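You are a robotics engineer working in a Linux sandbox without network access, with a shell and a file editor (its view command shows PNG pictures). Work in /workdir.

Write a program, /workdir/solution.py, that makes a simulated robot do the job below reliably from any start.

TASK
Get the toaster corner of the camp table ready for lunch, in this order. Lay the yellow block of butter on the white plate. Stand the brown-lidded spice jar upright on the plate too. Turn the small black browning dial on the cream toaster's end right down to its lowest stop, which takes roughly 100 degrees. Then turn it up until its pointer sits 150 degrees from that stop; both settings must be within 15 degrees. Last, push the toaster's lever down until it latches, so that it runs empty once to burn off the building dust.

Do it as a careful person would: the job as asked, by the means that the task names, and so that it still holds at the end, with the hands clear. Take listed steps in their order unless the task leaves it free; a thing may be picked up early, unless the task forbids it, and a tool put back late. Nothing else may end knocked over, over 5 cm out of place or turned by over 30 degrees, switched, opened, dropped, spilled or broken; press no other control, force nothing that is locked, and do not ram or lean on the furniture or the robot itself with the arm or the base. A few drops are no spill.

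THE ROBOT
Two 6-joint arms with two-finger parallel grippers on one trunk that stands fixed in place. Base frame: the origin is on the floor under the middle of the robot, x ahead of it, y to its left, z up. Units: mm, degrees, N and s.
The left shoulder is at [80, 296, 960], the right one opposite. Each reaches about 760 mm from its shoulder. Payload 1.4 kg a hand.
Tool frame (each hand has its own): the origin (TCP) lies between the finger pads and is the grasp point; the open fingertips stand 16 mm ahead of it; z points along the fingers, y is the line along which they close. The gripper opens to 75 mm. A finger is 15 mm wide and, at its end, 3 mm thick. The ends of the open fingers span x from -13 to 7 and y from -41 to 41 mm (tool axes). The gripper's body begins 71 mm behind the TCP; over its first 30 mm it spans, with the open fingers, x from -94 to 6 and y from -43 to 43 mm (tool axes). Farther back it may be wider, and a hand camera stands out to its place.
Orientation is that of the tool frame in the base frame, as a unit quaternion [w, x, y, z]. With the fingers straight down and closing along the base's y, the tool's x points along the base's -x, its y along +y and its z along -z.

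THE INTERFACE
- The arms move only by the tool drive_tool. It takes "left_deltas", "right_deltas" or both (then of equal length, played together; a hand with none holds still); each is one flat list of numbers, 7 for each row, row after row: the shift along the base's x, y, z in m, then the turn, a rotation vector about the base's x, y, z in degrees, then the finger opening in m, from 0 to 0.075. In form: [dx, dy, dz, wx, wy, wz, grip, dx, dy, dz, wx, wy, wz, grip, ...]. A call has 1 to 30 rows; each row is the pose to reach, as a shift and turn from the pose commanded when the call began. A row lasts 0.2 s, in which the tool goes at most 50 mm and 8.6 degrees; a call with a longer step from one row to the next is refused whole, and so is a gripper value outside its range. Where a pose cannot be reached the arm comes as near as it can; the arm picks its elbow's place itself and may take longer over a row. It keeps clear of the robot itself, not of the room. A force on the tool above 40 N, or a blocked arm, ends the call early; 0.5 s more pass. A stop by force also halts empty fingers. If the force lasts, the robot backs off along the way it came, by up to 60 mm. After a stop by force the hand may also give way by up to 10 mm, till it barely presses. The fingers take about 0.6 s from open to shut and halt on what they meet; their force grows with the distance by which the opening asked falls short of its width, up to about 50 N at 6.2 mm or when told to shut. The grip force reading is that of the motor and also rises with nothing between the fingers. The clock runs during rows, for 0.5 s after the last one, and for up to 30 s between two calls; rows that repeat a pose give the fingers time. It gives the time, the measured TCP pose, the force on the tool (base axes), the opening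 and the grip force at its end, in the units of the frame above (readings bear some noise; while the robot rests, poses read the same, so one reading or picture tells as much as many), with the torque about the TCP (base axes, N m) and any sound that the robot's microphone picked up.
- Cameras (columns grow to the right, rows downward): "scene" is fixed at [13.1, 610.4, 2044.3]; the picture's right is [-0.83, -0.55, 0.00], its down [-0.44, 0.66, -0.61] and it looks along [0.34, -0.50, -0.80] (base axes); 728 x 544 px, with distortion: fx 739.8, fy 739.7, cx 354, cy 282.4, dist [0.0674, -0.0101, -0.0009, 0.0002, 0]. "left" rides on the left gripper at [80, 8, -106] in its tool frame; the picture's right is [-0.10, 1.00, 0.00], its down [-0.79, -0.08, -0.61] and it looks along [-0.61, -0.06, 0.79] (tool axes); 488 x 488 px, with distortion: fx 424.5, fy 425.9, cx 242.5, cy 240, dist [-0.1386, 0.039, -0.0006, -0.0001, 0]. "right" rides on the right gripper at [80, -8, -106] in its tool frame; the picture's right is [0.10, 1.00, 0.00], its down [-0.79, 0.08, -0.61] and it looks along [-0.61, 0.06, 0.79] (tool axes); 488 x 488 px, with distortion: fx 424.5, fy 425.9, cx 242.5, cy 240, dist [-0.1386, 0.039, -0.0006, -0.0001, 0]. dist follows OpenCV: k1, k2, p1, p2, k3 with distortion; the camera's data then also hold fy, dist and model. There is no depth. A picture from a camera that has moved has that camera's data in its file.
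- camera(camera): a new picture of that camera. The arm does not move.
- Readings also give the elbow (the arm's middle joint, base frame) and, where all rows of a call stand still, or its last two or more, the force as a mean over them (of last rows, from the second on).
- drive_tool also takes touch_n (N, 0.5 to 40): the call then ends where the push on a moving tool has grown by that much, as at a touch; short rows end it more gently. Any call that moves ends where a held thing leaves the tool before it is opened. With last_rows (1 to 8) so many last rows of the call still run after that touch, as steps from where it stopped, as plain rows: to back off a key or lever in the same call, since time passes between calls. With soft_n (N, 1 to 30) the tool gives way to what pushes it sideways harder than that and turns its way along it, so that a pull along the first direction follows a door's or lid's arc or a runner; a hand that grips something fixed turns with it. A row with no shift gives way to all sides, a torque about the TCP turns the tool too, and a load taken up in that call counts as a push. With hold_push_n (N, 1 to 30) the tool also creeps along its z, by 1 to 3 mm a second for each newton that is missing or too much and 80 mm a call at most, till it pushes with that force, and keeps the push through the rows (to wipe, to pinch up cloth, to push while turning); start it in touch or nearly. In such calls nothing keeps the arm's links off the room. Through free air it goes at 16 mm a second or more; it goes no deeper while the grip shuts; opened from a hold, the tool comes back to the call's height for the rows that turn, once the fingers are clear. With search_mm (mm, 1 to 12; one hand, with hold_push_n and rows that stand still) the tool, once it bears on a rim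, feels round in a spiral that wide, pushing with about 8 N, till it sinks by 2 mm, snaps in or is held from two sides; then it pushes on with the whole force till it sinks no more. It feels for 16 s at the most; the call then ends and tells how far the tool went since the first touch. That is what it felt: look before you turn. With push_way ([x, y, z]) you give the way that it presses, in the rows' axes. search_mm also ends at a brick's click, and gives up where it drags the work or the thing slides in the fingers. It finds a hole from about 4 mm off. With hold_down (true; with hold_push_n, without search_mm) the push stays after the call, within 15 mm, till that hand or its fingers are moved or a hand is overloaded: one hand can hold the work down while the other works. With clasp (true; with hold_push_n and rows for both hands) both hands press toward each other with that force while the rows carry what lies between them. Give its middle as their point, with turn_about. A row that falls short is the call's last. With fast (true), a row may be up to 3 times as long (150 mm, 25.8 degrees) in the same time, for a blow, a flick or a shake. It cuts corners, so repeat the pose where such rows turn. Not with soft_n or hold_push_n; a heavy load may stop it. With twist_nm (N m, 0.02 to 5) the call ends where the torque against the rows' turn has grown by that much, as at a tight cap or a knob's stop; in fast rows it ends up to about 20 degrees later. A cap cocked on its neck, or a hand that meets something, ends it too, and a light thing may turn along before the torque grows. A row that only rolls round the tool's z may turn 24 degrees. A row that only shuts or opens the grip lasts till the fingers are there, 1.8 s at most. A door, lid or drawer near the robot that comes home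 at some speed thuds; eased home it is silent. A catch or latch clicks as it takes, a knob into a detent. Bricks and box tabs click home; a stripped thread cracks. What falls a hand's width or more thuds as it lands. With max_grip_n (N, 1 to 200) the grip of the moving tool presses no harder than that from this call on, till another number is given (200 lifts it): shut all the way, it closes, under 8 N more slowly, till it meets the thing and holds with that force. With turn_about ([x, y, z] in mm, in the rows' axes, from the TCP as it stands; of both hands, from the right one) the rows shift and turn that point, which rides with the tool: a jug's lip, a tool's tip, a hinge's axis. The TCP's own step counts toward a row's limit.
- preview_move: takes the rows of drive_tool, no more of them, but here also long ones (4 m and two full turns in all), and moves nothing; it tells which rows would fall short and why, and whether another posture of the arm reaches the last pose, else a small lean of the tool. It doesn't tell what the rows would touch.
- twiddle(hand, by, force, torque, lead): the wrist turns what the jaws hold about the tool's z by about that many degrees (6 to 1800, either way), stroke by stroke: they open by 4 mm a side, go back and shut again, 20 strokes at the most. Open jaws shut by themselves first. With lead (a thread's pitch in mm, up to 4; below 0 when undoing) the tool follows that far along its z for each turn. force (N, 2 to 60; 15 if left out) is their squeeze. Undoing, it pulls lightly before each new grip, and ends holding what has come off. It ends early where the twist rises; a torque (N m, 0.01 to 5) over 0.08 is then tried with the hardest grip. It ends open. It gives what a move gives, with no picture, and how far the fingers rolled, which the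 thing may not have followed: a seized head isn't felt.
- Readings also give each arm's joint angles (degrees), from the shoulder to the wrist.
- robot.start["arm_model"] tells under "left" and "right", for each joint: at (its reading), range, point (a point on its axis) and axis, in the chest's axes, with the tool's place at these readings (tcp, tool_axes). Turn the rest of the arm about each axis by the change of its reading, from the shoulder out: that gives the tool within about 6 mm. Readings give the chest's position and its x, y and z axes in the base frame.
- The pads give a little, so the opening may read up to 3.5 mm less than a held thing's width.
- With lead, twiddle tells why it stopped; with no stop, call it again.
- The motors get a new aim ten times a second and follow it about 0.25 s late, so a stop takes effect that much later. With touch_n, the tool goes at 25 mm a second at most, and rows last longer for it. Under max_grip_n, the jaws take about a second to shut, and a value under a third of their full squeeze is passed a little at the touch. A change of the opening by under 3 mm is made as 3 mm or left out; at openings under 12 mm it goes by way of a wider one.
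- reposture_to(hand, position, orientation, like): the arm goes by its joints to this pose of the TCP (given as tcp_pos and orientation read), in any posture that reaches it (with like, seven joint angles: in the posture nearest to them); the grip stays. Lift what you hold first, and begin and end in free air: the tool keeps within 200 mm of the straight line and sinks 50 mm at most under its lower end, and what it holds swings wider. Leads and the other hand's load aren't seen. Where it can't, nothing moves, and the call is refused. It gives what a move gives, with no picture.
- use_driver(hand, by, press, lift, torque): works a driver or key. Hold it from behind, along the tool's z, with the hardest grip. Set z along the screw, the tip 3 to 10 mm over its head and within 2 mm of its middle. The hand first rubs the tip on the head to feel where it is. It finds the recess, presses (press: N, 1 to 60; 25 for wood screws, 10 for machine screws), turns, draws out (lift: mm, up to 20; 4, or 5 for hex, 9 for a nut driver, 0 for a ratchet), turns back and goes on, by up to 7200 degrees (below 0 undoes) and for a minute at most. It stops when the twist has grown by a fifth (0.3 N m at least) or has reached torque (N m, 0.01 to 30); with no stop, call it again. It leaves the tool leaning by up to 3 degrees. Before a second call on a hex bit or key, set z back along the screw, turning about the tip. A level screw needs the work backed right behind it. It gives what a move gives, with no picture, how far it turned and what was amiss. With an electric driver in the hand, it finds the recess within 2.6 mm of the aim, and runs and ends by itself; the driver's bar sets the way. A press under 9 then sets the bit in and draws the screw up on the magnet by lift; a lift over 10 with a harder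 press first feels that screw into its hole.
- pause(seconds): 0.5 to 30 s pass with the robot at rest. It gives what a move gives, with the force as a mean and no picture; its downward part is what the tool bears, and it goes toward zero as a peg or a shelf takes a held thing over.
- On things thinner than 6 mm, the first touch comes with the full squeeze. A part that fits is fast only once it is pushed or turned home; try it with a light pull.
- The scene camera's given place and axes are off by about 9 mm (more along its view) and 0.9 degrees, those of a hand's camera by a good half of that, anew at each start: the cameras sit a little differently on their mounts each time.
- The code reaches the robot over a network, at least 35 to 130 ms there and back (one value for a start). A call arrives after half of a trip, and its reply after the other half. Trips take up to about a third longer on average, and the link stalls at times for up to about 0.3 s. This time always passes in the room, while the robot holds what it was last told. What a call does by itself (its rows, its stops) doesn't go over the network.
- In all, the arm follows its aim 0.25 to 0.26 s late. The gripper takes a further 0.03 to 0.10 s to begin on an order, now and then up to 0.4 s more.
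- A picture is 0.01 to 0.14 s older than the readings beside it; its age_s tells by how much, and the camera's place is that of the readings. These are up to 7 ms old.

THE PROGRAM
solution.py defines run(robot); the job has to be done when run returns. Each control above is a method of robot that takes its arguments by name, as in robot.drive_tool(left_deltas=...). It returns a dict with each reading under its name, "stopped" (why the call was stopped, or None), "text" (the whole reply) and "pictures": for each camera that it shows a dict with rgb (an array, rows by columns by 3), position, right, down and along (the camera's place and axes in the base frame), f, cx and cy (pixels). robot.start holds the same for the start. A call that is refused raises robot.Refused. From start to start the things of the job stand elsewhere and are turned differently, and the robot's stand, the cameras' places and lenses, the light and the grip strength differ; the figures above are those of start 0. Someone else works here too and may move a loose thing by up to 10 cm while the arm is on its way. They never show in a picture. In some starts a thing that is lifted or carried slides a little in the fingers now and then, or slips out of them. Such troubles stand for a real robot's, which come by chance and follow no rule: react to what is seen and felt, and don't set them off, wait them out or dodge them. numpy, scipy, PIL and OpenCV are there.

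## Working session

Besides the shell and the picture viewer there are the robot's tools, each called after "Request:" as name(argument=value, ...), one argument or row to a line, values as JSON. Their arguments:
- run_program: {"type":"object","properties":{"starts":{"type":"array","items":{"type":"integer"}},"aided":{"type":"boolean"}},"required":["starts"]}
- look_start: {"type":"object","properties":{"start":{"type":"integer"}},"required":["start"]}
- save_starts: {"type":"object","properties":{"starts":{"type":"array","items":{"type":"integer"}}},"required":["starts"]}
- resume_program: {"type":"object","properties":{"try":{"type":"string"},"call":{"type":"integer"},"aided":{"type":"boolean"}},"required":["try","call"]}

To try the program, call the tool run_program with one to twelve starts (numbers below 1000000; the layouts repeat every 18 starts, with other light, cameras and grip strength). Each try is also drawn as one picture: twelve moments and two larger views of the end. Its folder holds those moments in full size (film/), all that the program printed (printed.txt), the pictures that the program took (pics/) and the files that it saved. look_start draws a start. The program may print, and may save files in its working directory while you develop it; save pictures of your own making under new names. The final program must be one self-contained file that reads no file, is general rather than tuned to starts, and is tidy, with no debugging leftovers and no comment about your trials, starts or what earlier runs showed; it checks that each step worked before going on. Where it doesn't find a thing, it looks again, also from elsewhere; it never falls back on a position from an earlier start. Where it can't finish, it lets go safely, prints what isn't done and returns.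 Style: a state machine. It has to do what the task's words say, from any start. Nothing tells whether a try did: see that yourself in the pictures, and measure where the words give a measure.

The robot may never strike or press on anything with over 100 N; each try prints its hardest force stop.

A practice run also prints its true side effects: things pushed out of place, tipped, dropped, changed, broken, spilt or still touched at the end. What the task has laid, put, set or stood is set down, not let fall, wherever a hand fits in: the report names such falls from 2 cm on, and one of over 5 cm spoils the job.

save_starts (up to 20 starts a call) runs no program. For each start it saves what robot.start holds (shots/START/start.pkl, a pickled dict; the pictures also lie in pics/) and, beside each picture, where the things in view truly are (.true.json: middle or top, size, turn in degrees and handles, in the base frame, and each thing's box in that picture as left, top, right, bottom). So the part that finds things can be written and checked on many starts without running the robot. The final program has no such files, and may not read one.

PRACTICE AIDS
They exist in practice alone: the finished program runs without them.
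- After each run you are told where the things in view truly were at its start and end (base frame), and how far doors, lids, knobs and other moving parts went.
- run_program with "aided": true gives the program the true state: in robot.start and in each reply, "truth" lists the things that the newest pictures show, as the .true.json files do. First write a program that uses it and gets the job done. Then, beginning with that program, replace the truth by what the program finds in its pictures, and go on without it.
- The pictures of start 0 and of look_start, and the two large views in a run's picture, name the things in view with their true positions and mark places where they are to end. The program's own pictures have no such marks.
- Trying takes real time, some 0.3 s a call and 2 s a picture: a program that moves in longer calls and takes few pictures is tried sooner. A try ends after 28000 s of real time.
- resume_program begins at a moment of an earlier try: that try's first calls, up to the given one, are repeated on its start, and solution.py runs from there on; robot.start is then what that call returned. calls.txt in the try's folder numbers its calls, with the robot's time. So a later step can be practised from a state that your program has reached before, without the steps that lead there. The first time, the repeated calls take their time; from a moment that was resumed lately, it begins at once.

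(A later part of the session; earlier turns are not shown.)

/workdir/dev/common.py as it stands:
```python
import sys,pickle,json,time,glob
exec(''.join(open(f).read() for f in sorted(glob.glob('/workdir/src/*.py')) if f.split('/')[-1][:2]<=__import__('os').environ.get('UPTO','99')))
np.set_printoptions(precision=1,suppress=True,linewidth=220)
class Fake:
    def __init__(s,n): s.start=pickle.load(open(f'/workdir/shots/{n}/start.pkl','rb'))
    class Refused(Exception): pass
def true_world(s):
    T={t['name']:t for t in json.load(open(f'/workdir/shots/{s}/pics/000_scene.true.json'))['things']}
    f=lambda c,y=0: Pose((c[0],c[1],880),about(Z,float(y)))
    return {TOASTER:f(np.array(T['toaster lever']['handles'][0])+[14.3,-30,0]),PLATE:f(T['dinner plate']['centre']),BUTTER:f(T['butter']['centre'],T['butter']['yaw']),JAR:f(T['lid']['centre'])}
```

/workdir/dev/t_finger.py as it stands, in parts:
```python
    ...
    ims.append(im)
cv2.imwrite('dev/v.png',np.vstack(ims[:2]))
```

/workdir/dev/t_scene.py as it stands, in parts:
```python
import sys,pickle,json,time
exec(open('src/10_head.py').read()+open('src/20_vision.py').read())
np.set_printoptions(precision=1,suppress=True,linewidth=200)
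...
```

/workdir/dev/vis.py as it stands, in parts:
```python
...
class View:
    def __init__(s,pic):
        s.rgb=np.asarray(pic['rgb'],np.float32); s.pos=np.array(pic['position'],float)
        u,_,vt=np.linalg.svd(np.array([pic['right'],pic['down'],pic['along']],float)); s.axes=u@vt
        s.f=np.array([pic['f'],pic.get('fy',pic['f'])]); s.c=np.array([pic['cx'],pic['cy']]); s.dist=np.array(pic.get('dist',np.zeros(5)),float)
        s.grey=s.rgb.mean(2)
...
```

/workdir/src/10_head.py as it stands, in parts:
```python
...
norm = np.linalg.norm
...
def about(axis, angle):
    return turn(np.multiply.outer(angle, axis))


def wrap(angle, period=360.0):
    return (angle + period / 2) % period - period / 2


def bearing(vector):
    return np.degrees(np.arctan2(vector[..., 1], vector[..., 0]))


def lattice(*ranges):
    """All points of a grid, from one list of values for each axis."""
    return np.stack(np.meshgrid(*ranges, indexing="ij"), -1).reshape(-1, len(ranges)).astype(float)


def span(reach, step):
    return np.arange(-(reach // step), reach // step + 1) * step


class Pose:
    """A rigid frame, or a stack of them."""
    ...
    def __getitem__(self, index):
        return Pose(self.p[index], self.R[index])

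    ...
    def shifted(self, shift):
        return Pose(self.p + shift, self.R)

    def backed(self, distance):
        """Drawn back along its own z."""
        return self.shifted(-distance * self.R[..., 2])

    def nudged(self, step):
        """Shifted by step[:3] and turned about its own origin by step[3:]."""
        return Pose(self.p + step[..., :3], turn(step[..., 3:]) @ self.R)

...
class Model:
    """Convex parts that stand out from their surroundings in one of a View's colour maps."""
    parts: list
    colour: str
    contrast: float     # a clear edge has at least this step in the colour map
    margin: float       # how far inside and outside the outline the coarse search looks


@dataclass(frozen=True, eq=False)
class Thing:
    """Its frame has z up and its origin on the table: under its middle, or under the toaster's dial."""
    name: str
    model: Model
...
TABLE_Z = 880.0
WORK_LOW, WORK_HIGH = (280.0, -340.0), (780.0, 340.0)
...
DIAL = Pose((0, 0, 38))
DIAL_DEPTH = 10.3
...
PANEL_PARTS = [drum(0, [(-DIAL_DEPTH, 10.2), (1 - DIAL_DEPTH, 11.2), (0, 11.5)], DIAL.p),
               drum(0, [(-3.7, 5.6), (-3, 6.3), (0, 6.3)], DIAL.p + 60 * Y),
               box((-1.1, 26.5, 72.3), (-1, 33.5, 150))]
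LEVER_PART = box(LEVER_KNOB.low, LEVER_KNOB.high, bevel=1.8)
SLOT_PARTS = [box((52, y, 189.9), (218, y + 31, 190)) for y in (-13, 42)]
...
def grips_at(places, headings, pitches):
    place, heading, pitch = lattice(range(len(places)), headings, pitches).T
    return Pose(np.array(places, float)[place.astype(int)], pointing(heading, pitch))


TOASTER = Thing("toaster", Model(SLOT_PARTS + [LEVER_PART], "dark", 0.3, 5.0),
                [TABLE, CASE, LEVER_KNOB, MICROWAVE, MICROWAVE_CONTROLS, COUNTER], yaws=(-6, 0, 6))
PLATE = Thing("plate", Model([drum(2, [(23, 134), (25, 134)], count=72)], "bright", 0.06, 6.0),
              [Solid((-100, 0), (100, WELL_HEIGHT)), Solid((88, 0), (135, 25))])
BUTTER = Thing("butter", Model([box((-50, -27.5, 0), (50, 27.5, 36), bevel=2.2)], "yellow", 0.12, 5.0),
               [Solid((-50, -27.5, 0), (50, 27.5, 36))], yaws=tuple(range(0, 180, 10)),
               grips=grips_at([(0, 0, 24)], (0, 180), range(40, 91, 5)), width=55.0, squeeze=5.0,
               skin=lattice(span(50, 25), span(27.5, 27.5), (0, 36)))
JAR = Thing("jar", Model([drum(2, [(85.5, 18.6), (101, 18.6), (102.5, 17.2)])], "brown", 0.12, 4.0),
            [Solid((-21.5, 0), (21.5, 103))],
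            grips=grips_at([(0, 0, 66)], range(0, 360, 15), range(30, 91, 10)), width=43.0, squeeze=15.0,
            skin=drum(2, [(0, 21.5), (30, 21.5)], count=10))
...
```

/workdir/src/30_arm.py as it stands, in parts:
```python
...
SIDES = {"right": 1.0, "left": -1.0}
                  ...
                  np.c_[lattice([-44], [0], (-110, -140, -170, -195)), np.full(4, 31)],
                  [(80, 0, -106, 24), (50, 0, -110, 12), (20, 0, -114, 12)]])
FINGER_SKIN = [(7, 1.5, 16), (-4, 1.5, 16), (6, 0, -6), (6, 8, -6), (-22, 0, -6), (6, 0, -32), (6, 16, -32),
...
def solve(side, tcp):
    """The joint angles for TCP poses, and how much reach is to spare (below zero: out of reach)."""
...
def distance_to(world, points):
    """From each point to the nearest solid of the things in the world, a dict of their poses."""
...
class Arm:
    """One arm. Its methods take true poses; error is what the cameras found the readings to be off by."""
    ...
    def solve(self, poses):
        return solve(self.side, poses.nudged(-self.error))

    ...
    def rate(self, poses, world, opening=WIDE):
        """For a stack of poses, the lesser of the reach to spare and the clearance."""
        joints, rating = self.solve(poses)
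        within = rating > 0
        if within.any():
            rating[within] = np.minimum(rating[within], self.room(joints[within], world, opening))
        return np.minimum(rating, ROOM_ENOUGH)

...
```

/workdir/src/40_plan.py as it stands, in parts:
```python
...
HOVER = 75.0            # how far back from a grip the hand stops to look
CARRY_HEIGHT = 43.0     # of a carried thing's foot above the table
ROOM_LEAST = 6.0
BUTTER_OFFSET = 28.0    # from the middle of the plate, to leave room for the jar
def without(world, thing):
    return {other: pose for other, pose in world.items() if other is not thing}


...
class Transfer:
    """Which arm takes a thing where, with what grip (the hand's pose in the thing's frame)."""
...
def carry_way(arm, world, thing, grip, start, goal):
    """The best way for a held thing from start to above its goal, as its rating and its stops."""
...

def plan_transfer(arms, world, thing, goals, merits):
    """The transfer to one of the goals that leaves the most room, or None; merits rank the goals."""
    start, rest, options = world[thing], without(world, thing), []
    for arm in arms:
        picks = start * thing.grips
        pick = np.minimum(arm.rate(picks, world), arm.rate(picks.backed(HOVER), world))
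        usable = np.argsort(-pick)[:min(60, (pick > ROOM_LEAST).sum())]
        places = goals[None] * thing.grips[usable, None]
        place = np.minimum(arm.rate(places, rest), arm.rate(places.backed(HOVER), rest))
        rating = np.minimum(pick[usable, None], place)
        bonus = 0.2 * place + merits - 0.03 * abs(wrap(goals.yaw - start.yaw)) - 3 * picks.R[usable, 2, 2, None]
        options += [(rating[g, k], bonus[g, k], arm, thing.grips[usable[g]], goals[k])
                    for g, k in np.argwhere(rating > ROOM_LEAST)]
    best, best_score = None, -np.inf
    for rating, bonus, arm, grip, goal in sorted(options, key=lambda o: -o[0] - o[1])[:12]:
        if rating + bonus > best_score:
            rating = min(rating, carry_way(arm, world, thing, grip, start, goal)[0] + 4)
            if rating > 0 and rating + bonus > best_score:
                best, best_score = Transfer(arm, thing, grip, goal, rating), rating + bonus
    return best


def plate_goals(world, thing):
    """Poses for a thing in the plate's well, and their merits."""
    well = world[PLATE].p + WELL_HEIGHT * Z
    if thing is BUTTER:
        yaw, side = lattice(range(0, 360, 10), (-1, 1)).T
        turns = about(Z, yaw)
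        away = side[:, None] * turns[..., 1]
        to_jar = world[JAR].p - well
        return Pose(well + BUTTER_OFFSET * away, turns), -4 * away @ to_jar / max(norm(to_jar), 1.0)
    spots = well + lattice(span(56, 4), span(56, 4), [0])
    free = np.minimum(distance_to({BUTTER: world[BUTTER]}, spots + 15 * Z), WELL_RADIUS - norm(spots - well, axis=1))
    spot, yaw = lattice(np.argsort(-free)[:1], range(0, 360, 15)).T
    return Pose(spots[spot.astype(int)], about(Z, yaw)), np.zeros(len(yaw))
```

```bash
cd /workdir; python3 - <<'E'
s=open('src/10_head.py').read()
s=s.replace("grips=grips_at([(0, 0, 24)], (0, 180), range(40, 91, 5)), width=55.0, squeeze=5.0,","grips=grips_at([(x, 0, 25) for x in (-17, -6, 6, 17)], (-10, 0, 10, 170, 180, 190),\n                              (40, 45, 50, 57, 65, 75, 87)), width=55.0, squeeze=5.0,")
open('src/10_head.py','w').write(s)
s=open('src/30_arm.py').read()
s=s.replace("(80, 0, -106, 24)","(80, 0, -106, 19)")
open('src/30_arm.py','w').write(s)
s=open('src/40_plan.py').read()
a=s.index('def plan_transfer'); b=s.index('def plate_goals')
s=s[:a]+'''def rate_holds(arm, world, thing, poses):
    """For each pose of the thing and each of its grips, the room that the arm has on its way in."""
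    hands = poses[..., None] * thing.grips
    rating = arm.rate(hands, world)
    usable = rating > 0
    rating[usable] = np.minimum(rating[usable], arm.rate(hands[usable].backed(HOVER), world))
    return rating


def plan_transfer(arms, world, thing, goals, merits):
    """The transfer to one of the goals that leaves the most room, or None; merits rank the goals."""
    start, options = world[thing], []
    ease = -0.15 * norm(thing.grips.p[:, :2], axis=1) - 3 * thing.grips.R[:, 2, 2]
    for arm in arms:
        pick = rate_holds(arm, world, thing, start)
        if pick.max() > 0:
            place = rate_holds(arm, without(world, thing), thing, goals)
            rating = np.minimum(pick, place)
            bonus = 0.1 * (pick + place) + ease + (merits - 0.03 * abs(wrap(goals.yaw - start.yaw)))[:, None]
            for k, g in enumerate(np.where(rating > 0, rating + bonus, -np.inf).argmax(1)):
                if rating[k, g] > 0:
                    options.append((Transfer(arm, thing, thing.grips[g], goals[k], rating[k, g]), bonus[k, g]))
    best, best_score = None, -np.inf
    for plan, bonus in sorted(options, key=lambda option: -option[0].rating - option[1])[:12]:
        if plan.rating + bonus > best_score:
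            plan.rating = min(plan.rating, carry_way(plan.arm, world, thing, plan.grip, start, plan.goal)[0] + 4)
            if plan.rating > 0 and plan.rating + bonus > best_score:
                best, best_score = plan, plan.rating + bonus
    return best


def plan_relay(arms, world, thing, goals):
    """A transfer to a free spot on the table from where the thing goes on to the goals more easily."""
    rest = without(world, thing)
    x, y, yaw = lattice((-225, -180, -135, -90), range(-190, 111, 50), range(0, 360, 20)).T
    spots = world[TOASTER] * Pose(np.c_[x, y, 0 * x], about(Z, yaw))
    spots = spots[distance_to(rest, spots(thing.skin * [1, 1, 0] + 24 * Z)).min(-1) > 20]
    onward = np.max([np.minimum(rate_holds(arm, rest, thing, spots), rate_holds(arm, rest, thing, goals).max(0)).max(1)
                     for arm in arms], axis=0)
    if not (onward > ROOM_GOOD).any():
        return None
    spots, onward = spots[onward > ROOM_GOOD], onward[onward > ROOM_GOOD]
    return plan_transfer(arms, world, thing, spots, 0.5 * onward - 0.02 * norm(spots.p - world[thing].p, axis=1))


def plan_serving(arms, world, thing):
    """The next transfer that gets a thing toward its place on the plate."""
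    goals, merits = plate_goals(world, thing)
    plan = plan_transfer(arms, world, thing, goals, merits)
    if plan is None or plan.rating < ROOM_GOOD:
        relay = plan_relay(arms, world, thing, goals)
        if relay and (plan is None or relay.rating > plan.rating + 3):
            return relay
    return plan


'''+s[b:]
s=s.replace("ROOM_LEAST = 6.0","ROOM_GOOD = 11.0")
open('src/40_plan.py','w').write(s)
s=open('src/10_head.py').read()
s=s.replace("        return Pose(self.p[index], self.R[index])","        index = index if isinstance(index, tuple) else (index,)\n        return Pose(self.p[(*index, slice(None))], self.R[(*index, slice(None), slice(None))])")
open('src/10_head.py','w').write(s)
E
cat > dev/t_plan.py <<'E'
exec(open('/workdir/dev/common.py').read())
def desc(t,w):
    if t is None: return 'NONE'
    a=w[t.thing]*t.grip; b=t.goal*t.grip; z=a.R[:,2]
    r,st=carry_way(t.arm,w,t.thing,t.grip,w[t.thing],t.goal)
    return f"{t.thing.name} {t.arm.name:5s} r{t.rating:4.0f} pitch{np.degrees(np.arcsin(-z[2])):3.0f} sh{t.grip.p[0]*np.sign(t.grip.R[0,2]):3.0f} sk{wrap(bearing(t.grip.R[:,1])-90,180)*(t.thing is BUTTER):3.0f} head{bearing(a.R[:,1])-90:5.0f}->{bearing(b.R[:,1])-90:5.0f} sp{t.arm.solve(a)[1]:4.0f},{t.arm.solve(b)[1]:4.0f} at{(t.goal.p-w[PLATE].p)[:2] if t.goal.p[2]>885 else ('TABLE',t.goal.p[:2])} way{r:3.0f} h{st[0].p[2]-880:.0f} as{norm(st[1].p-(st[0].p+st[2].p)/2):.0f}"
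if __name__=='__main__':
  for s in range(18):
    w=true_world(s); arms=[Arm(Fake(s),h) for h in SIDES]
    for th in (BUTTER,JAR):
        for k in range(3):
            t0=time.time(); t=plan_serving(arms,w,th); print(s,desc(t,w),round(time.time()-t0,1))
            if t is None: break
            w[th]=t.goal
            if t.goal.p[2]>885: break
E
python3 dev/t_plan.py
```

```text
0 butter left  r  20 pitch 50 sh -6 sk  0 head   11->   10 sp  29, 173 at[-4.9 27.6] way 25 h43 as0 0.6
0 jar right r  24 pitch 30 sh  0 sk  0 head   30->   75 sp 127,  70 at[  8. -36.] way 25 h43 as0 0.2
1 butter right r  19 pitch 57 sh  6 sk 10 head   61->   70 sp  39,  52 at('TABLE', array([ 531.3, -120. ])) way 25 h43 as0 2.4
1 butter right r  21 pitch 50 sh -6 sk  0 head   60->   60 sp  94,  94 at('TABLE', array([ 531.3, -120. ])) way 25 h43 as0 2.5
1 butter right r  21 pitch 50 sh -6 sk  0 head   60->   60 sp  94,  94 at('TABLE', array([ 531.3, -120. ])) way 25 h43 as0 2.5
1 jar left  r  19 pitch 40 sh  0 sk -0 head  -30->  -30 sp  93, 176 at[0. 0.] way 25 h43 as0 0.1
2 butter right r  22 pitch 45 sh -6 sk  0 head   54->   20 sp 157, 169 at('TABLE', array([441.3, -20. ])) way 25 h43 as0 2.2
2 butter left  r  20 pitch 50 sh -6 sk  0 head   20->   20 sp  61, 163 at[-9.6 26.3] way 25 h43 as0 0.4
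2 jar left  r  19 pitch 40 sh  0 sk -0 head  -30->  -30 sp  51, 153 at[ 20. -32.] way 24 h43 as0 0.1
3 butter left  r  11 pitch 50 sh -6 sk 10 head  -68->  -20 sp  24, 106 at[14.  24.2] way 21 h43 as0 2.0
3 jar left  r  24 pitch 30 sh  0 sk -0 head  -15->   30 sp  50, 132 at[-20. -32.] way 25 h43 as0 0.1
4 butter left  r  20 pitch 50 sh -6 sk  0 head  -13->  -10 sp 106, 157 at[ 4.9 27.6] way 25 h43 as0 0.4
4 jar right r  24 pitch 30 sh  0 sk  0 head   60->   60 sp 123,  59 at[ -8. -36.] way 24 h43 as0 0.1
5 butter left  r  20 pitch 50 sh -6 sk  0 head  -56->  -20 sp  75, 176 at[ 9.6 26.3] way 25 h43 as0 0.6
5 jar right r  24 pitch 30 sh  0 sk  0 head   30->   30 sp  90, 136 at[-20. -32.] way 24 h43 as0 0.2
6 butter right r  16 pitch 57 sh -6 sk-10 head   57->   60 sp 105,  25 at[-26.3   9.6] way 12 h43 as0 0.4
6 jar right r  19 pitch 40 sh  0 sk  0 head   15->   15 sp 176,  42 at[ 32. -20.] way 25 h43 as0 0.1
7 butter left  r  15 pitch 45 sh-17 sk-10 head  -22->  -20 sp  17, 122 at[ 4.9 27.6] way 20 h43 as90 0.3
7 jar right r  24 pitch 30 sh  0 sk  0 head   30->   45 sp 137,  69 at[ -8. -36.] way 24 h43 as0 0.0
8 butter left  r  20 pitch 50 sh -6 sk  0 head   27->   20 sp  44, 163 at[-9.6 26.3] way 25 h43 as0 0.4
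8 jar left  r  19 pitch 40 sh  0 sk  0 head    0->    0 sp  21, 157 at[ 20. -32.] way 19 h43 as0 0.1
9 butter right r  20 pitch 50 sh -6 sk  0 head   36->   30 sp 118,  29 at[-14.   24.2] way 17 h43 as0 0.2
9 jar right r  24 pitch 30 sh  0 sk  0 head   60->   90 sp 113,  52 at[ 20. -32.] way 25 h43 as0 0.2
10 butter left  r  20 pitch 50 sh -6 sk  0 head  -14->  -10 sp  88, 181 at[ 4.9 27.6] way 25 h43 as0 0.6
10 jar right r  24 pitch 30 sh  0 sk  0 head   30->   45 sp 182, 118 at[ -8. -36.] way 24 h43 as0 0.1
11 butter right r  19 pitch 57 sh  6 sk  0 head  -29->  -20 sp  49,  38 at('TABLE', array([531.3, -70. ])) way 21 h43 as0 1.9
11 butter left  r  20 pitch 50 sh -6 sk  0 head  -20->  -20 sp  31, 162 at[ 9.6 26.3] way 25 h43 as0 0.5
11 jar right r  24 pitch 30 sh  0 sk  0 head   30->   30 sp 119,  89 at[-20. -32.] way 24 h43 as0 0.2
12 butter left  r  20 pitch 50 sh  6 sk 10 head  -68->  -20 sp 106,  97 at[14.  24.2] way 25 h43 as0 0.3
12 jar left  r  24 pitch 30 sh  0 sk -0 head  -15->   30 sp  50, 132 at[-20. -32.] way 25 h43 as0 0.1
13 butter left  r  20 pitch 50 sh -6 sk  0 head  -58->  -10 sp 126, 151 at[ 4.9 27.6] way 25 h43 as0 0.4
13 jar right r  24 pitch 30 sh  0 sk  0 head   45->   45 sp  91,  32 at[ -8. -36.] way 20 h43 as0 0.1
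14 butter left  r  20 pitch 50 sh -6 sk  0 head  -13->  -10 sp 121, 142 at[ 4.9 27.6] way 25 h43 as0 0.6
14 jar right r  24 pitch 30 sh  0 sk  0 head   60->   60 sp 160,  80 at[ -8. -36.] way 24 h43 as0 0.2
15 butter left  r  20 pitch 50 sh -6 sk  0 head  -81->  -20 sp  89, 142 at[ 9.6 26.3] way 25 h43 as0 0.4
15 jar right r  24 pitch 30 sh  0 sk  0 head   30->   30 sp 178, 102 at[-20. -32.] way 24 h43 as0 0.1
16 butter right r  12 pitch 50 sh  6 sk-10 head   85->   60 sp  82,  21 at[-26.3   9.6] way  8 h43 as0 0.7
16 jar right r  19 pitch 40 sh  0 sk  0 head   30->   30 sp 152,  33 at[ 32. -20.] way 19 h43 as0 0.2
17 butter right r  19 pitch 57 sh  6 sk-10 head   31->   10 sp  20,  38 at('TABLE', array([531.3, -20. ])) way 17 h43 as90 3.4
17 butter left  r  20 pitch 50 sh -6 sk-10 head   10->    0 sp  26, 172 at[-4.9 27.6] way 25 h43 as0 0.4
17 jar left  r  19 pitch 40 sh  0 sk -0 head  -30->  -30 sp  91, 162 at[  8. -36.] way 24 h43 as0 0.2
```

```bash
cd /workdir; python3 - <<'E'
s=open('src/40_plan.py').read()
s=s.replace("def plan_transfer(arms, world, thing, goals, merits):","def plan_transfer(arms, world, thing, goals, merits, leads_on=lambda plan: True):")
s=s.replace("-option[0].rating - option[1])[:12]:","-option[0].rating - option[1])[:30]:")
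s=s.replace("if plan.rating > 0 and plan.rating + bonus > best_score:","if plan.rating > 0 and plan.rating + bonus > best_score and leads_on(plan):")
s=s.replace("def plan_relay(arms, world, thing, goals):","def plan_relay(arms, world, thing, goals, merits):")
s=s.replace("plan_relay(arms, world, thing, goals)\n","plan_relay(arms, world, thing, goals, merits)\n")
s=s.replace('''    return plan_transfer(arms, world, thing, spots, 0.5 * onward - 0.02 * norm(spots.p - world[thing].p, axis=1))
''','''    detour = norm(spots.p - world[thing].p, axis=1) + 2 * norm(spots.p - world[PLATE].p, axis=1)

    def leads_on(plan):
        second = plan_transfer(arms, {**world, thing: plan.goal}, thing, goals, merits)
        return second is not None and second.rating > ROOM_GOOD

    return plan_transfer(arms, world, thing, spots, 0.7 * onward - 0.015 * detour, leads_on)
''')
open('src/40_plan.py','w').write(s)
E
python3 dev/t_plan.py | grep -E '^(1|2|3|7|11|16|17) '
```

```text
1 butter right r  17 pitch 57 sh -6 sk-10 head   41->   10 sp  64,  49 at('TABLE', array([531.3, -20. ])) way 13 h70 as0 3.2
1 butter left  r  20 pitch 50 sh  6 sk-10 head   10->    0 sp  21, 161 at[-4.9 27.6] way 22 h43 as0 0.5
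1 jar right r  24 pitch 30 sh  0 sk  0 head   75->   75 sp 114,  47 at[  8. -36.] way 24 h43 as0 0.1
2 butter right r  22 pitch 45 sh  6 sk  0 head   54->   20 sp 147,  97 at('TABLE', array([486.3,  30. ])) way 25 h43 as0 2.8
2 butter left  r  20 pitch 50 sh -6 sk  0 head   20->   20 sp  71, 163 at[-9.6 26.3] way 25 h43 as0 0.5
2 jar left  r  19 pitch 40 sh  0 sk -0 head  -30->  -30 sp  51, 153 at[ 20. -32.] way 24 h43 as0 0.1
3 butter left  r  11 pitch 50 sh -6 sk 10 head  -68->  -20 sp  24, 106 at[14.  24.2] way 21 h43 as0 2.2
3 jar left  r  24 pitch 30 sh  0 sk -0 head  -15->   30 sp  50, 132 at[-20. -32.] way 25 h43 as0 0.1
7 butter left  r  15 pitch 45 sh-17 sk-10 head  -22->  -20 sp  17, 122 at[ 4.9 27.6] way 20 h43 as90 0.3
7 jar right r  24 pitch 30 sh  0 sk  0 head   30->   45 sp 137,  69 at[ -8. -36.] way 24 h43 as0 0.0
11 butter right r  19 pitch 57 sh  6 sk  0 head  -29->  -20 sp  49,  72 at('TABLE', array([441.3, -20. ])) way 24 h43 as0 2.3
11 butter left  r  20 pitch 50 sh -6 sk  0 head  -20->  -20 sp 123, 162 at[ 9.6 26.3] way 25 h43 as0 0.5
11 jar right r  24 pitch 30 sh  0 sk  0 head   30->   30 sp 119,  89 at[-20. -32.] way 24 h43 as0 0.2
16 butter right r  12 pitch 50 sh  6 sk-10 head   85->   60 sp  82,  21 at[-26.3   9.6] way  8 h43 as0 0.7
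16 jar right r  19 pitch 40 sh  0 sk  0 head   30->   30 sp 152,  33 at[ 32. -20.] way 19 h43 as0 0.2
17 butter right r  19 pitch 57 sh  6 sk-10 head   31->   10 sp  20,  42 at('TABLE', array([486.3,  30. ])) way 19 h43 as45 3.9
17 butter left  r  20 pitch 50 sh -6 sk  0 head   20->   10 sp  71, 168 at[-4.9 27.6] way 25 h43 as0 0.4
17 jar left  r  19 pitch 40 sh  0 sk -0 head  -30->  -30 sp  91, 162 at[  8. -36.] way 24 h43 as0 0.2
```

```bash
cd /workdir; cat > src/20_vision.py <<'E'
# ---------------------------------------------------------------------------- seeing

def sample(image, pixels):
    """The image's values at rows of sub-pixel places; nan outside it."""
    return cv2.remap(image, np.asarray(pixels, np.float32), None, cv2.INTER_LINEAR,
                     borderMode=cv2.BORDER_CONSTANT, borderValue=np.nan)


def camera_of(picture):
    u, _, vt = np.linalg.svd(np.c_[picture["right"], picture["down"], picture["along"]])
    return Pose(picture["position"], u @ vt)


class View:
    """One picture, seen from a camera pose and white-balanced on the table top."""

    def __init__(self, picture, camera):
        self.camera = camera
        self.focal = np.array([picture["f"], picture.get("fy", picture["f"])])
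        self.centre = np.array([picture["cx"], picture["cy"]])
        self.lens = picture.get("dist", np.zeros(5))
        rgb = cv2.GaussianBlur(np.asarray(picture["rgb"], np.float32), (0, 0), 0.7)
        self.rgb = rgb / self._table_colour(rgb)
        self.hidden = np.zeros(rgb.shape[:2], np.uint8)

    def project(self, points):
        q = (points - self.camera.p) @ self.camera.R
        depth = np.maximum(q[..., 2], 1.0)
        x, y = q[..., 0] / depth, q[..., 1] / depth
        r2 = np.minimum(x * x + y * y, 1.5)
        k1, k2, p1, p2, k3 = self.lens
        gain = 1 + r2 * (k1 + r2 * (k2 + r2 * k3))
        return np.stack([x * gain + 2 * p1 * x * y + p2 * (r2 + 2 * x * x),
                         y * gain + 2 * p2 * x * y + p1 * (r2 + 2 * y * y)], -1) * self.focal + self.centre

    def _table_colour(self, rgb):
        spots = self.project(lattice(np.arange(380, 900, 6), np.arange(-270, 270, 6), [TABLE_Z]))
        spots = spots[((spots > 0) & (spots < np.array(rgb.shape[1::-1]) - 1)).all(1)].astype(int)
        for colours in (rgb[spots[:, 1], spots[:, 0]], rgb[::4, ::4].reshape(-1, 3)):
            pale = colours[(colours.min(1) > 0.62 * colours.max(1)) & (colours.mean(1) > 90)]
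            if len(pale) > 300:
                level = pale.mean(1, keepdims=True)
                return np.median(pale / level, axis=0) * np.median(level)
        return np.full(3, 170, np.float32)

    def hide(self, bodies):
        """Leaves what lies behind these convex bodies out of all fits."""
        for points in bodies:
            hull = cv2.convexHull(self.project(points).astype(np.int32))
            cv2.fillConvexPoly(self.hidden, hull, 1)
            cv2.polylines(self.hidden, [hull], True, 1, 5)

    @cached_property
    def colours(self):
        r, g, b = cv2.split(self.rgb)
        return {"bright": (r + g + b) / 3, "dark": -(r + g + b) / 3, "brown": (r - g) / (r + 0.15),
                "yellow": (g - b - abs(r - g)) / (np.maximum(r, g) + 0.15)}

    def colour(self, name):
        return np.where(self.hidden, np.nan, self.colours[name]).astype(np.float32)

    def outline(self, model, pose, spacing):
        """Points along the model's silhouette, in its own frame, and their outward normals in the picture."""
        points, tangents = [], []
        for part in model.parts:
            pixels = self.project(pose(part))
            first = cv2.convexHull(pixels.astype(np.float32), returnPoints=False)[:, 0]
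            second = np.roll(first, -1)
            marks = np.r_[0, np.cumsum(norm(pixels[second] - pixels[first], axis=1) + 1e-6)]
            count = int(np.clip(marks[-1] / spacing, 16, 600 / spacing))
            places = np.interp((np.arange(count) + 0.5) * marks[-1] / count, marks, np.arange(len(marks)))
            side = places.astype(int)
            tangents.append(part[second[side]] - part[first[side]])
            points.append(part[first[side]] + tangents[-1] * (places - side)[:, None])
        points, tangents = np.vstack(points), np.vstack(tangents)
        run = self.project(pose(points + 0.01 * tangents)) - self.project(pose(points))
        return points, run[:, ::-1] * [1, -1] / (norm(run, axis=1, keepdims=True) + 1e-9)

    def search(self, model, places, turns):
        """The pose, of all places and turns, whose outline shows the most contrast."""
        image, best, best_score = self.colour(model.colour), None, 0.0
        for R in turns:
            spots = places
            if model.colour in ("yellow", "brown"):
                middles = self.project(places + R @ model.middle)
                spots = places[~(sample(image, middles[None])[0] < model.contrast)]
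            if len(spots):
                points, normals = self.outline(model, Pose(np.median(spots, axis=0), R), 8.0)
                outward = model.margin * normals @ self.camera.R.T[:2]
                inside, outside = (sample(image, self.project(spots[:, None] + points @ R.T + way * outward))
                                   for way in (-1, 1))
                scores = np.nan_to_num(np.clip((inside - outside) / model.contrast, -1, 1.3)).mean(1)
                if scores.max() > best_score:
                    best, best_score = Pose(spots[scores.argmax()], R), scores.max()
        return best

    def edges(self, model, pose, reach):
        """Outline points in sight, their normals, and how far out the nearest clear edge lies (nan: none)."""
        points, normals = self.outline(model, pose, 3.0)
        offsets = span(reach + 2, 0.5)
        rays = self.project(pose(points))[:, None] + normals[:, None] * offsets[:, None]
        profiles = sample(self.colour(model.colour), rays)
        in_sight = np.isfinite(profiles).all(1)
        steps, offsets = (profiles[:, :-6] - profiles[:, 6:])[in_sight], offsets[3:-3]
        crests = (steps[:, 1:-1] >= np.maximum(steps[:, :-2], steps[:, 2:])) * steps[:, 1:-1]
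        peak = 1 + (crests * (1 - 0.5 * (offsets[1:-1] / reach) ** 2)).argmax(1)
        before, at, after = (steps[np.arange(len(steps)), peak + k] for k in (-1, 0, 1))
        clear = (at > 0.4 * model.contrast) & (at >= before) & (at >= after)
        distance = offsets[peak] + 0.25 * (before - after) / np.minimum(before - 2 * at + after, -1e-6)
        return points[in_sight], normals[in_sight], np.where(clear, distance, np.nan)

    def fit(self, model, prior, leeway):
        """Draws the outline onto the edges; leeway is how far each of six freedoms may stray from prior."""
        scale = self.focal[0] / norm(prior.p - self.camera.p)
        stiffness, step = (1.5 / np.array(leeway, float)) ** 2, np.zeros(6)
        for reach in np.round(np.linspace(max(1.5 * model.margin * scale, 4), 3, 6)):
            points, normals, distance = self.edges(model, prior.nudged(step), reach)
            clear = np.isfinite(distance)
            points, normals = points[clear], normals[clear]
            targets = self.project(prior.nudged(step)(points)) + normals * distance[clear, None]
            for _ in range(3):
                trials = prior.nudged(step + 0.01 * np.eye(7, 6, -1))
                offs = ((self.project(trials(points)) - targets) * normals).sum(-1)
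                slopes = (offs[1:] - offs[0]) / 0.01
                weighted = slopes / (1 + (3 * offs[0] / reach) ** 2)
                step -= np.linalg.solve(weighted @ slopes.T + np.diag(stiffness), weighted @ offs[0] + stiffness * step)
        return prior.nudged(step)

    def match(self, model, pose):
        """The share of the outline that is in sight, and the share of that which lies on edges."""
        distance = self.edges(model, pose, 3.0)[2]
        return len(distance) / len(self.outline(model, pose, 3.0)[0]), (abs(distance) < 1.5).sum() / (len(distance) + 1)

    def locate(self, model, places, turns, leeway, in_sight=0.35):
        """The model's pose, or None unless enough of its outline is in sight and lies on edges."""
        rough = self.search(model, places, turns)
        if rough is None:
            return None
        pose = self.fit(model, rough, leeway)
        seen, matched = self.match(model, pose)
        return pose if seen >= in_sight and matched >= model.agreement else None

    def find_near(self, model, expected, reach, leeway, yaws=(0,), in_sight=0.35):
        """Looks for the model within reach of where it is expected, across the line of sight."""
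        across = span(reach, max(0.7 * model.margin, reach / 25))
        places = expected.p + lattice(across, across, [0]) @ self.camera.R.T
        return self.locate(model, places, about(Z, yaws) @ expected.R, leeway, in_sight)

    def find_on_table(self, thing, leeway):
        """Looks for a thing all over the table; its pose is as the fit gives it, not set on the table."""
        places = lattice(*(np.arange(low, high, 5) for low, high in zip(WORK_LOW, WORK_HIGH)), [TABLE_Z])
        return self.locate(thing.model, places, about(Z, thing.yaws), leeway, 0.45)

    def slid_to(self, height, model, pose):
        """The pose moved along the line of sight until it stands upright at this height."""
        ray = pose([model.middle])[0] - self.camera.p
        middle = self.camera.p + ray * (height + model.middle[2] - self.camera.p[2]) / ray[2]
        upright = about(Z, pose.yaw)
        return Pose(middle - upright @ model.middle, upright)

    def pointer(self, toaster):
        """The angle of the dial's white mark, clockwise from the top as seen from outside, or None."""
        angles = np.arange(0, 360, 2.0)
        mark = lattice([-DIAL_DEPTH], (-0.5, 0, 0.5), np.arange(4.0, 9.0, 0.5))
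        spots = (toaster * DIAL * Pose(R=about(X, angles)))(mark)
        levels = np.nan_to_num(sample(self.colour("bright"), self.project(spots))).mean(1)
        floor = np.median(levels)
        if levels.max() - floor < 0.15:
            return None
        near = abs(wrap(angles - angles[levels.argmax()])) < 25
        weights = near * np.maximum(levels - (levels.max() + floor) / 2, 0)
        return bearing(weights @ about(Z, angles)[..., 0])

E
python3 - <<'E'
s=open('/workdir/src/10_head.py').read()
s=s.replace('''    margin: float       # how far inside and outside the outline the coarse search looks
''','''    margin: float       # how far inside and outside the outline the coarse search looks
    agreement: float = 0.65     # the share of the outline in sight that must lie on edges

    @cached_property
    def middle(self):
        return np.vstack(self.parts).mean(0)
''')
s=s.replace('"bright", 0.06, 6.0)','"bright", 0.06, 6.0, 0.4)')
s=s.replace('Model(SLOT_PARTS + [LEVER_PART], "dark", 0.3, 5.0)','Model(SLOT_PARTS + PANEL_PARTS[:1], "dark", 0.3, 5.0, 0.55)')
open('/workdir/src/10_head.py','w').write(s)
E
cat > dev/t_scene.py <<'E'
exec(open('/workdir/dev/common.py').read())
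for s in map(int,sys.argv[1:]):
    pic=Fake(s).start['pictures']['scene']; t0=time.time(); v=View(pic,camera_of(pic)); w=true_world(s); out=[]
    p=v.find_on_table(TOASTER,(30,30,40,.7,.7,5)); dz=p.p[2]-880; v.camera=v.camera.shifted(-dz*Z); ref=None
    for th in (TOASTER,PLATE,BUTTER,JAR):
        p=v.find_on_table(th,(30,30,8,.7,.7,15))
        if p is None: out.append(th.name+' None'); continue
        m=v.match(th.model,p); z=p.p[2]-880; p=v.slid_to(880,th.model,p); e=(p.p-w[th].p)[:2]
        if ref is None: ref=e; e2=e
        else: e2=e-ref
        out.append(f"{th.name} {e2} z{z:.0f} q{m[1]:.2f}"+(f" y{wrap(p.yaw-w[th].yaw,180):.1f}" if th in(BUTTER,TOASTER) else ''))
    print(s,f'dz{dz:.0f}',' | '.join(out),round(time.time()-t0,1))
E
python3 dev/t_scene.py $(seq 0 17)
```

```text
0 dz3 toaster [5.6 2.8] z0 q0.99 y-0.1 | plate None | butter [-0.4  0.5] z-1 q0.95 y-0.5 | jar [0.  0.1] z-1 q0.95 1.0
1 dz-14 toaster [-11.  -25.2] z-1 q0.99 y-0.5 | plate [2.4 0.7] z-2 q0.91 | butter [0.6 0.8] z-2 q0.96 y-0.5 | jar [2.1 3.6] z-1 q0.96 1.0
2 dz-7 toaster [-11.7 -12.5] z-0 q0.99 y0.3 | plate [-1.  -3.2] z-1 q0.75 | butter [ 0.4 -3.9] z-8 q0.99 y0.3 | jar [ 2.8 -5.3] z0 q0.96 1.4
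3 dz7 toaster [ 0.7 -2.7] z0 q0.68 y-0.0 | plate [-0.1 -0. ] z-3 q0.99 | butter [0.9 0.8] z-2 q0.97 y0.7 | jar [ 3.  -0.4] z-1 q0.97 1.3
4 dz-14 toaster [ 8.  12.9] z-0 q0.98 y-0.3 | plate [ 1.8 -1.6] z-4 q0.99 | butter [ 1.4 -0.1] z-5 q0.98 y0.4 | jar [-0.1  0.8] z0 q0.97 1.5
5 dz18 toaster [ 9.1 20.2] z0 q1.00 y0.1 | plate [ 1.1 -0.4] z-2 q0.92 | butter [1.8 3. ] z-7 q0.91 y0.1 | jar [1.2 4.4] z-1 q0.97 1.8
6 dz15 toaster [-0.4  9.3] z0 q0.98 y0.6 | plate [-0.5 -1.8] z3 q0.93 | butter [ 1.6 -2.4] z-3 q0.98 y1.2 | jar [ 0.6 -2.1] z-2 q0.96 1.0
7 dz3 toaster [-5.4 -6.8] z0 q0.97 y1.1 | plate [-2.1 -6.4] z-6 q0.99 | butter [ 1.5 -3.7] z-8 q0.98 y1.9 | jar [3.2 0.2] z1 q0.97 1.2
8 dz23 toaster [-3.2 37.7] z0 q0.92 y-0.1 | plate [ 15.8 -14.9] z-10 q0.66 | butter [20.  -8.7] z-22 q0.82 y0.9 | jar [21.9 -0.8] z-1 q0.93 1.4
9 dz-18 toaster [ -8.5 -11.3] z-0 q0.99 y-0.4 | plate [ 2.1 -2.5] z-5 q0.99 | butter [1.2 0.5] z-3 q0.97 y-1.1 | jar [0.1 1.4] z-1 q0.97 1.1
10 dz7 toaster [17.4  0.6] z0 q0.99 y-0.0 | plate [-0.5 -0.1] z-0 q0.56 | butter [0.4 0.5] z-6 q0.98 y-0.3 | jar [0.5 0.6] z-1 q0.95 1.0
11 dz-1 toaster [ 7.2 17.8] z-0 q0.99 y0.5 | plate [-0.3 -1.4] z1 q0.87 | butter [1.3 2. ] z-6 q0.96 y0.9 | jar [1.8 0.7] z-1 q0.97 1.3
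12 dz1 toaster [-18.6   0.2] z-0 q0.98 y1.0 | plate [-2.1 -2.6] z3 q0.99 | butter [ 1.7 -3.8] z-3 q0.96 y0.9 | jar [ 4.1 -3. ] z-1 q0.96 1.0
13 dz12 toaster [-3.1 -0.3] z0 q0.98 y-0.0 | plate [ 0.8 -1.3] z-3 q0.60 | butter [ 2.5 -0.3] z-2 q0.98 y0.2 | jar [1.  0.4] z-1 q0.95 0.8
14 dz0 toaster [  0.6 -13.9] z0 q0.99 y0.1 | plate [ 0.8 -2.8] z-3 q0.98 | butter [ 1.2 -0.7] z-4 q0.74 y-0.2 | jar [0.8 1.1] z-1 q0.97 1.3
15 dz-27 toaster [-6.3 -7.9] z-1 q0.99 y-0.5 | plate [3.7 1.7] z-0 q0.99 | butter None | jar [1.6 2.7] z-1 q0.96 0.8
16 dz-7 toaster [31.8 -7.2] z-0 q0.99 y-1.5 | plate [7.  2.9] z-2 q0.94 | butter [0.7 4. ] z-9 q0.82 y-2.0 | jar [-3.8  3.3] z0 q0.97 1.4
17 dz22 toaster [-9.5  1.8] z0 q0.99 y0.2 | plate [-1.5  1.7] z3 q0.95 | butter [ 0.4 -1.8] z3 q0.92 y1.4 | jar [ 2.  -2.2] z-2 q0.97 1.4
```

```bash
cd /workdir; sed -i 's/Model(SLOT_PARTS + PANEL_PARTS\[:1\], "dark", 0.3, 5.0, 0.55)/Model(SLOT_PARTS, "dark", 0.3, 5.0)/' src/10_head.py; python3 dev/t_scene.py $(seq 0 17)
```

```text
0 dz6 toaster [3.1 5.3] z1 q0.99 y-0.1 | plate None | butter [ 0.8 -0.2] z-2 q0.95 y-0.5 | jar [ 1.1 -0. ] z-1 q0.95 0.8
1 dz-19 toaster [ -6.9 -22.1] z-1 q0.99 y-0.7 | plate [0.4 1. ] z2 q0.91 | butter [-1.1 -0. ] z-1 q0.95 y-0.4 | jar [-0.   2.9] z-1 q0.96 0.8
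2 dz-7 toaster [-11.5  -9.6] z-0 q0.99 y0.3 | plate [-1.2 -6.1] z-1 q0.75 | butter [ 0.1 -6.8] z-8 q0.99 y0.3 | jar [ 2.6 -8.2] z0 q0.96 1.2
3 dz15 toaster [-2.1 -9.2] z0 q0.66 y0.2 | plate [2.6 0.5] z-10 q0.99 | butter [3.6 3.2] z-5 q0.97 y0.6 | jar [6.5 3.1] z-2 q0.97 1.2
4 dz-10 toaster [4.  8.7] z-1 q0.99 y-0.0 | plate [ 4.5 -1.8] z-8 q0.99 | butter [4.5 1. ] z-8 q0.98 y0.5 | jar [2.2 1.7] z-1 q0.97 1.4
5 dz16 toaster [-1.3 18.4] z1 q0.94 y-0.3 | plate [11.5  0.7] z-0 q0.92 | butter [12.2  3.7] z-6 q0.91 y0.1 | jar [11.5  4.8] z-0 q0.97 1.5
6 dz18 toaster [-2.5  6.7] z1 q0.99 y0.7 | plate [ 0.6 -1.3] z0 q0.94 | butter [ 2.6 -1.4] z-4 q0.98 y1.2 | jar [ 1.6 -0.9] z-2 q0.96 0.7
7 dz4 toaster [-7.  -6.5] z0 q0.99 y1.1 | plate [-1.  -7.9] z-8 q0.99 | butter [ 2.6 -4.9] z-9 q0.98 y2.0 | jar [ 4.1 -0.9] z1 q0.97 1.1
8 dz22 toaster [-2.5 31. ] z0 q0.96 y-0.1 | plate [15.2 -8.2] z-10 q0.65 | butter [19.3 -2.1] z-22 q0.82 y0.9 | jar [21.1  5.7] z-1 q0.93 1.2
9 dz-16 toaster [-10.  -12.6] z-0 q0.99 y-0.3 | plate [ 3.4 -2.9] z-7 q0.99 | butter [2.7 0.7] z-5 q0.97 y-1.1 | jar [1.2 1.7] z-1 q0.97 1.1
10 dz10 toaster [14.   3.9] z1 q0.99 y-0.2 | plate [ 1.6 -1.9] z-2 q0.54 | butter [ 2.7 -0.6] z-8 q0.98 y-0.4 | jar [2.2 0.4] z-1 q0.95 0.8
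11 dz2 toaster [ 4.6 19.5] z0 q0.99 y0.3 | plate [ 1.6 -1.9] z-2 q0.87 | butter [3.1 2.6] z-8 q0.94 y0.9 | jar [3.8 1.5] z-2 q0.97 1.2
12 dz-1 toaster [-16.9   0.9] z-0 q0.99 y0.9 | plate [-3. -2.] z4 q0.99 | butter [ 0.6 -3.6] z-2 q0.98 y0.9 | jar [ 3.1 -3. ] z-1 q0.96 0.8
13 dz15 toaster [-7.6  3.8] z1 q0.99 y-0.1 | plate [ 3.5 -3.9] z-6 q0.60 | butter [ 5.5 -2. ] z-3 q0.98 y0.1 | jar [ 3.2 -1.1] z-1 q0.96 0.8
14 dz-0 toaster [  0.6 -12.8] z-0 q0.99 y0.1 | plate [ 0.8 -3.7] z-2 q0.98 | butter [ 1.4 -1.7] z-4 q0.74 y-0.2 | jar [0.8 0.1] z-1 q0.97 1.1
15 dz-29 toaster [-4.7 -6.7] z-2 q0.99 y-0.6 | plate [3.1 2.2] z2 q0.99 | butter None | jar [1.1 2.8] z-1 q0.96 0.7
16 dz-2 toaster [ 27.5 -11.7] z-0 q0.99 y-1.3 | plate [9.7 2.5] z-6 q0.96 | butter [3.6 4.9] z-12 q0.81 y-2.1 | jar [-1.4  4.7] z-1 q0.97 1.3
17 dz24 toaster [-10.2  -1. ] z1 q1.00 y0.4 | plate [-1.   2.8] z2 q0.95 | butter [ 0.9 -0.2] z2 q0.92 y1.4 | jar [ 2.7 -0.5] z-3 q0.97 1.3
```

```bash
cd /workdir; cat > dev/t_over.py <<'E'
exec(open('/workdir/dev/common.py').read())
ims=[]
for s in map(int,sys.argv[1:]):
    pic=Fake(s).start['pictures']['scene']; v=View(pic,camera_of(pic)); p=v.find_on_table(TOASTER,(30,30,40,.7,.7,5))
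    c=v.project(p([[100,30,150]]))[0].astype(int); x0,y0=c[0]-100,c[1]-80; K=4
    im=cv2.resize(np.pad(np.ascontiguousarray(pic['rgb'][...,::-1]),((300,300),(300,300),(0,0)))[y0+300:y0+470,x0+300:x0+500],None,fx=K,fy=K,interpolation=cv2.INTER_CUBIC)
    for m in (TOASTER.model,TOASTER_END):
        pts,n,d=v.edges(m,p,3.)
        for u,ok in zip(v.project(p(pts)),abs(d)<1.5): cv2.circle(im,tuple(int(c) for c in (u-[x0,y0])*K+2),2,(0,200,0) if ok else (0,0,255),-1)
    ims.append(im)
cv2.imwrite('dev/v.png',np.vstack([np.hstack(ims[i:i+2]) for i in range(0,len(ims),2)]))
E
python3 dev/t_over.py 8 5 3 16
```

```text
(no output)
```

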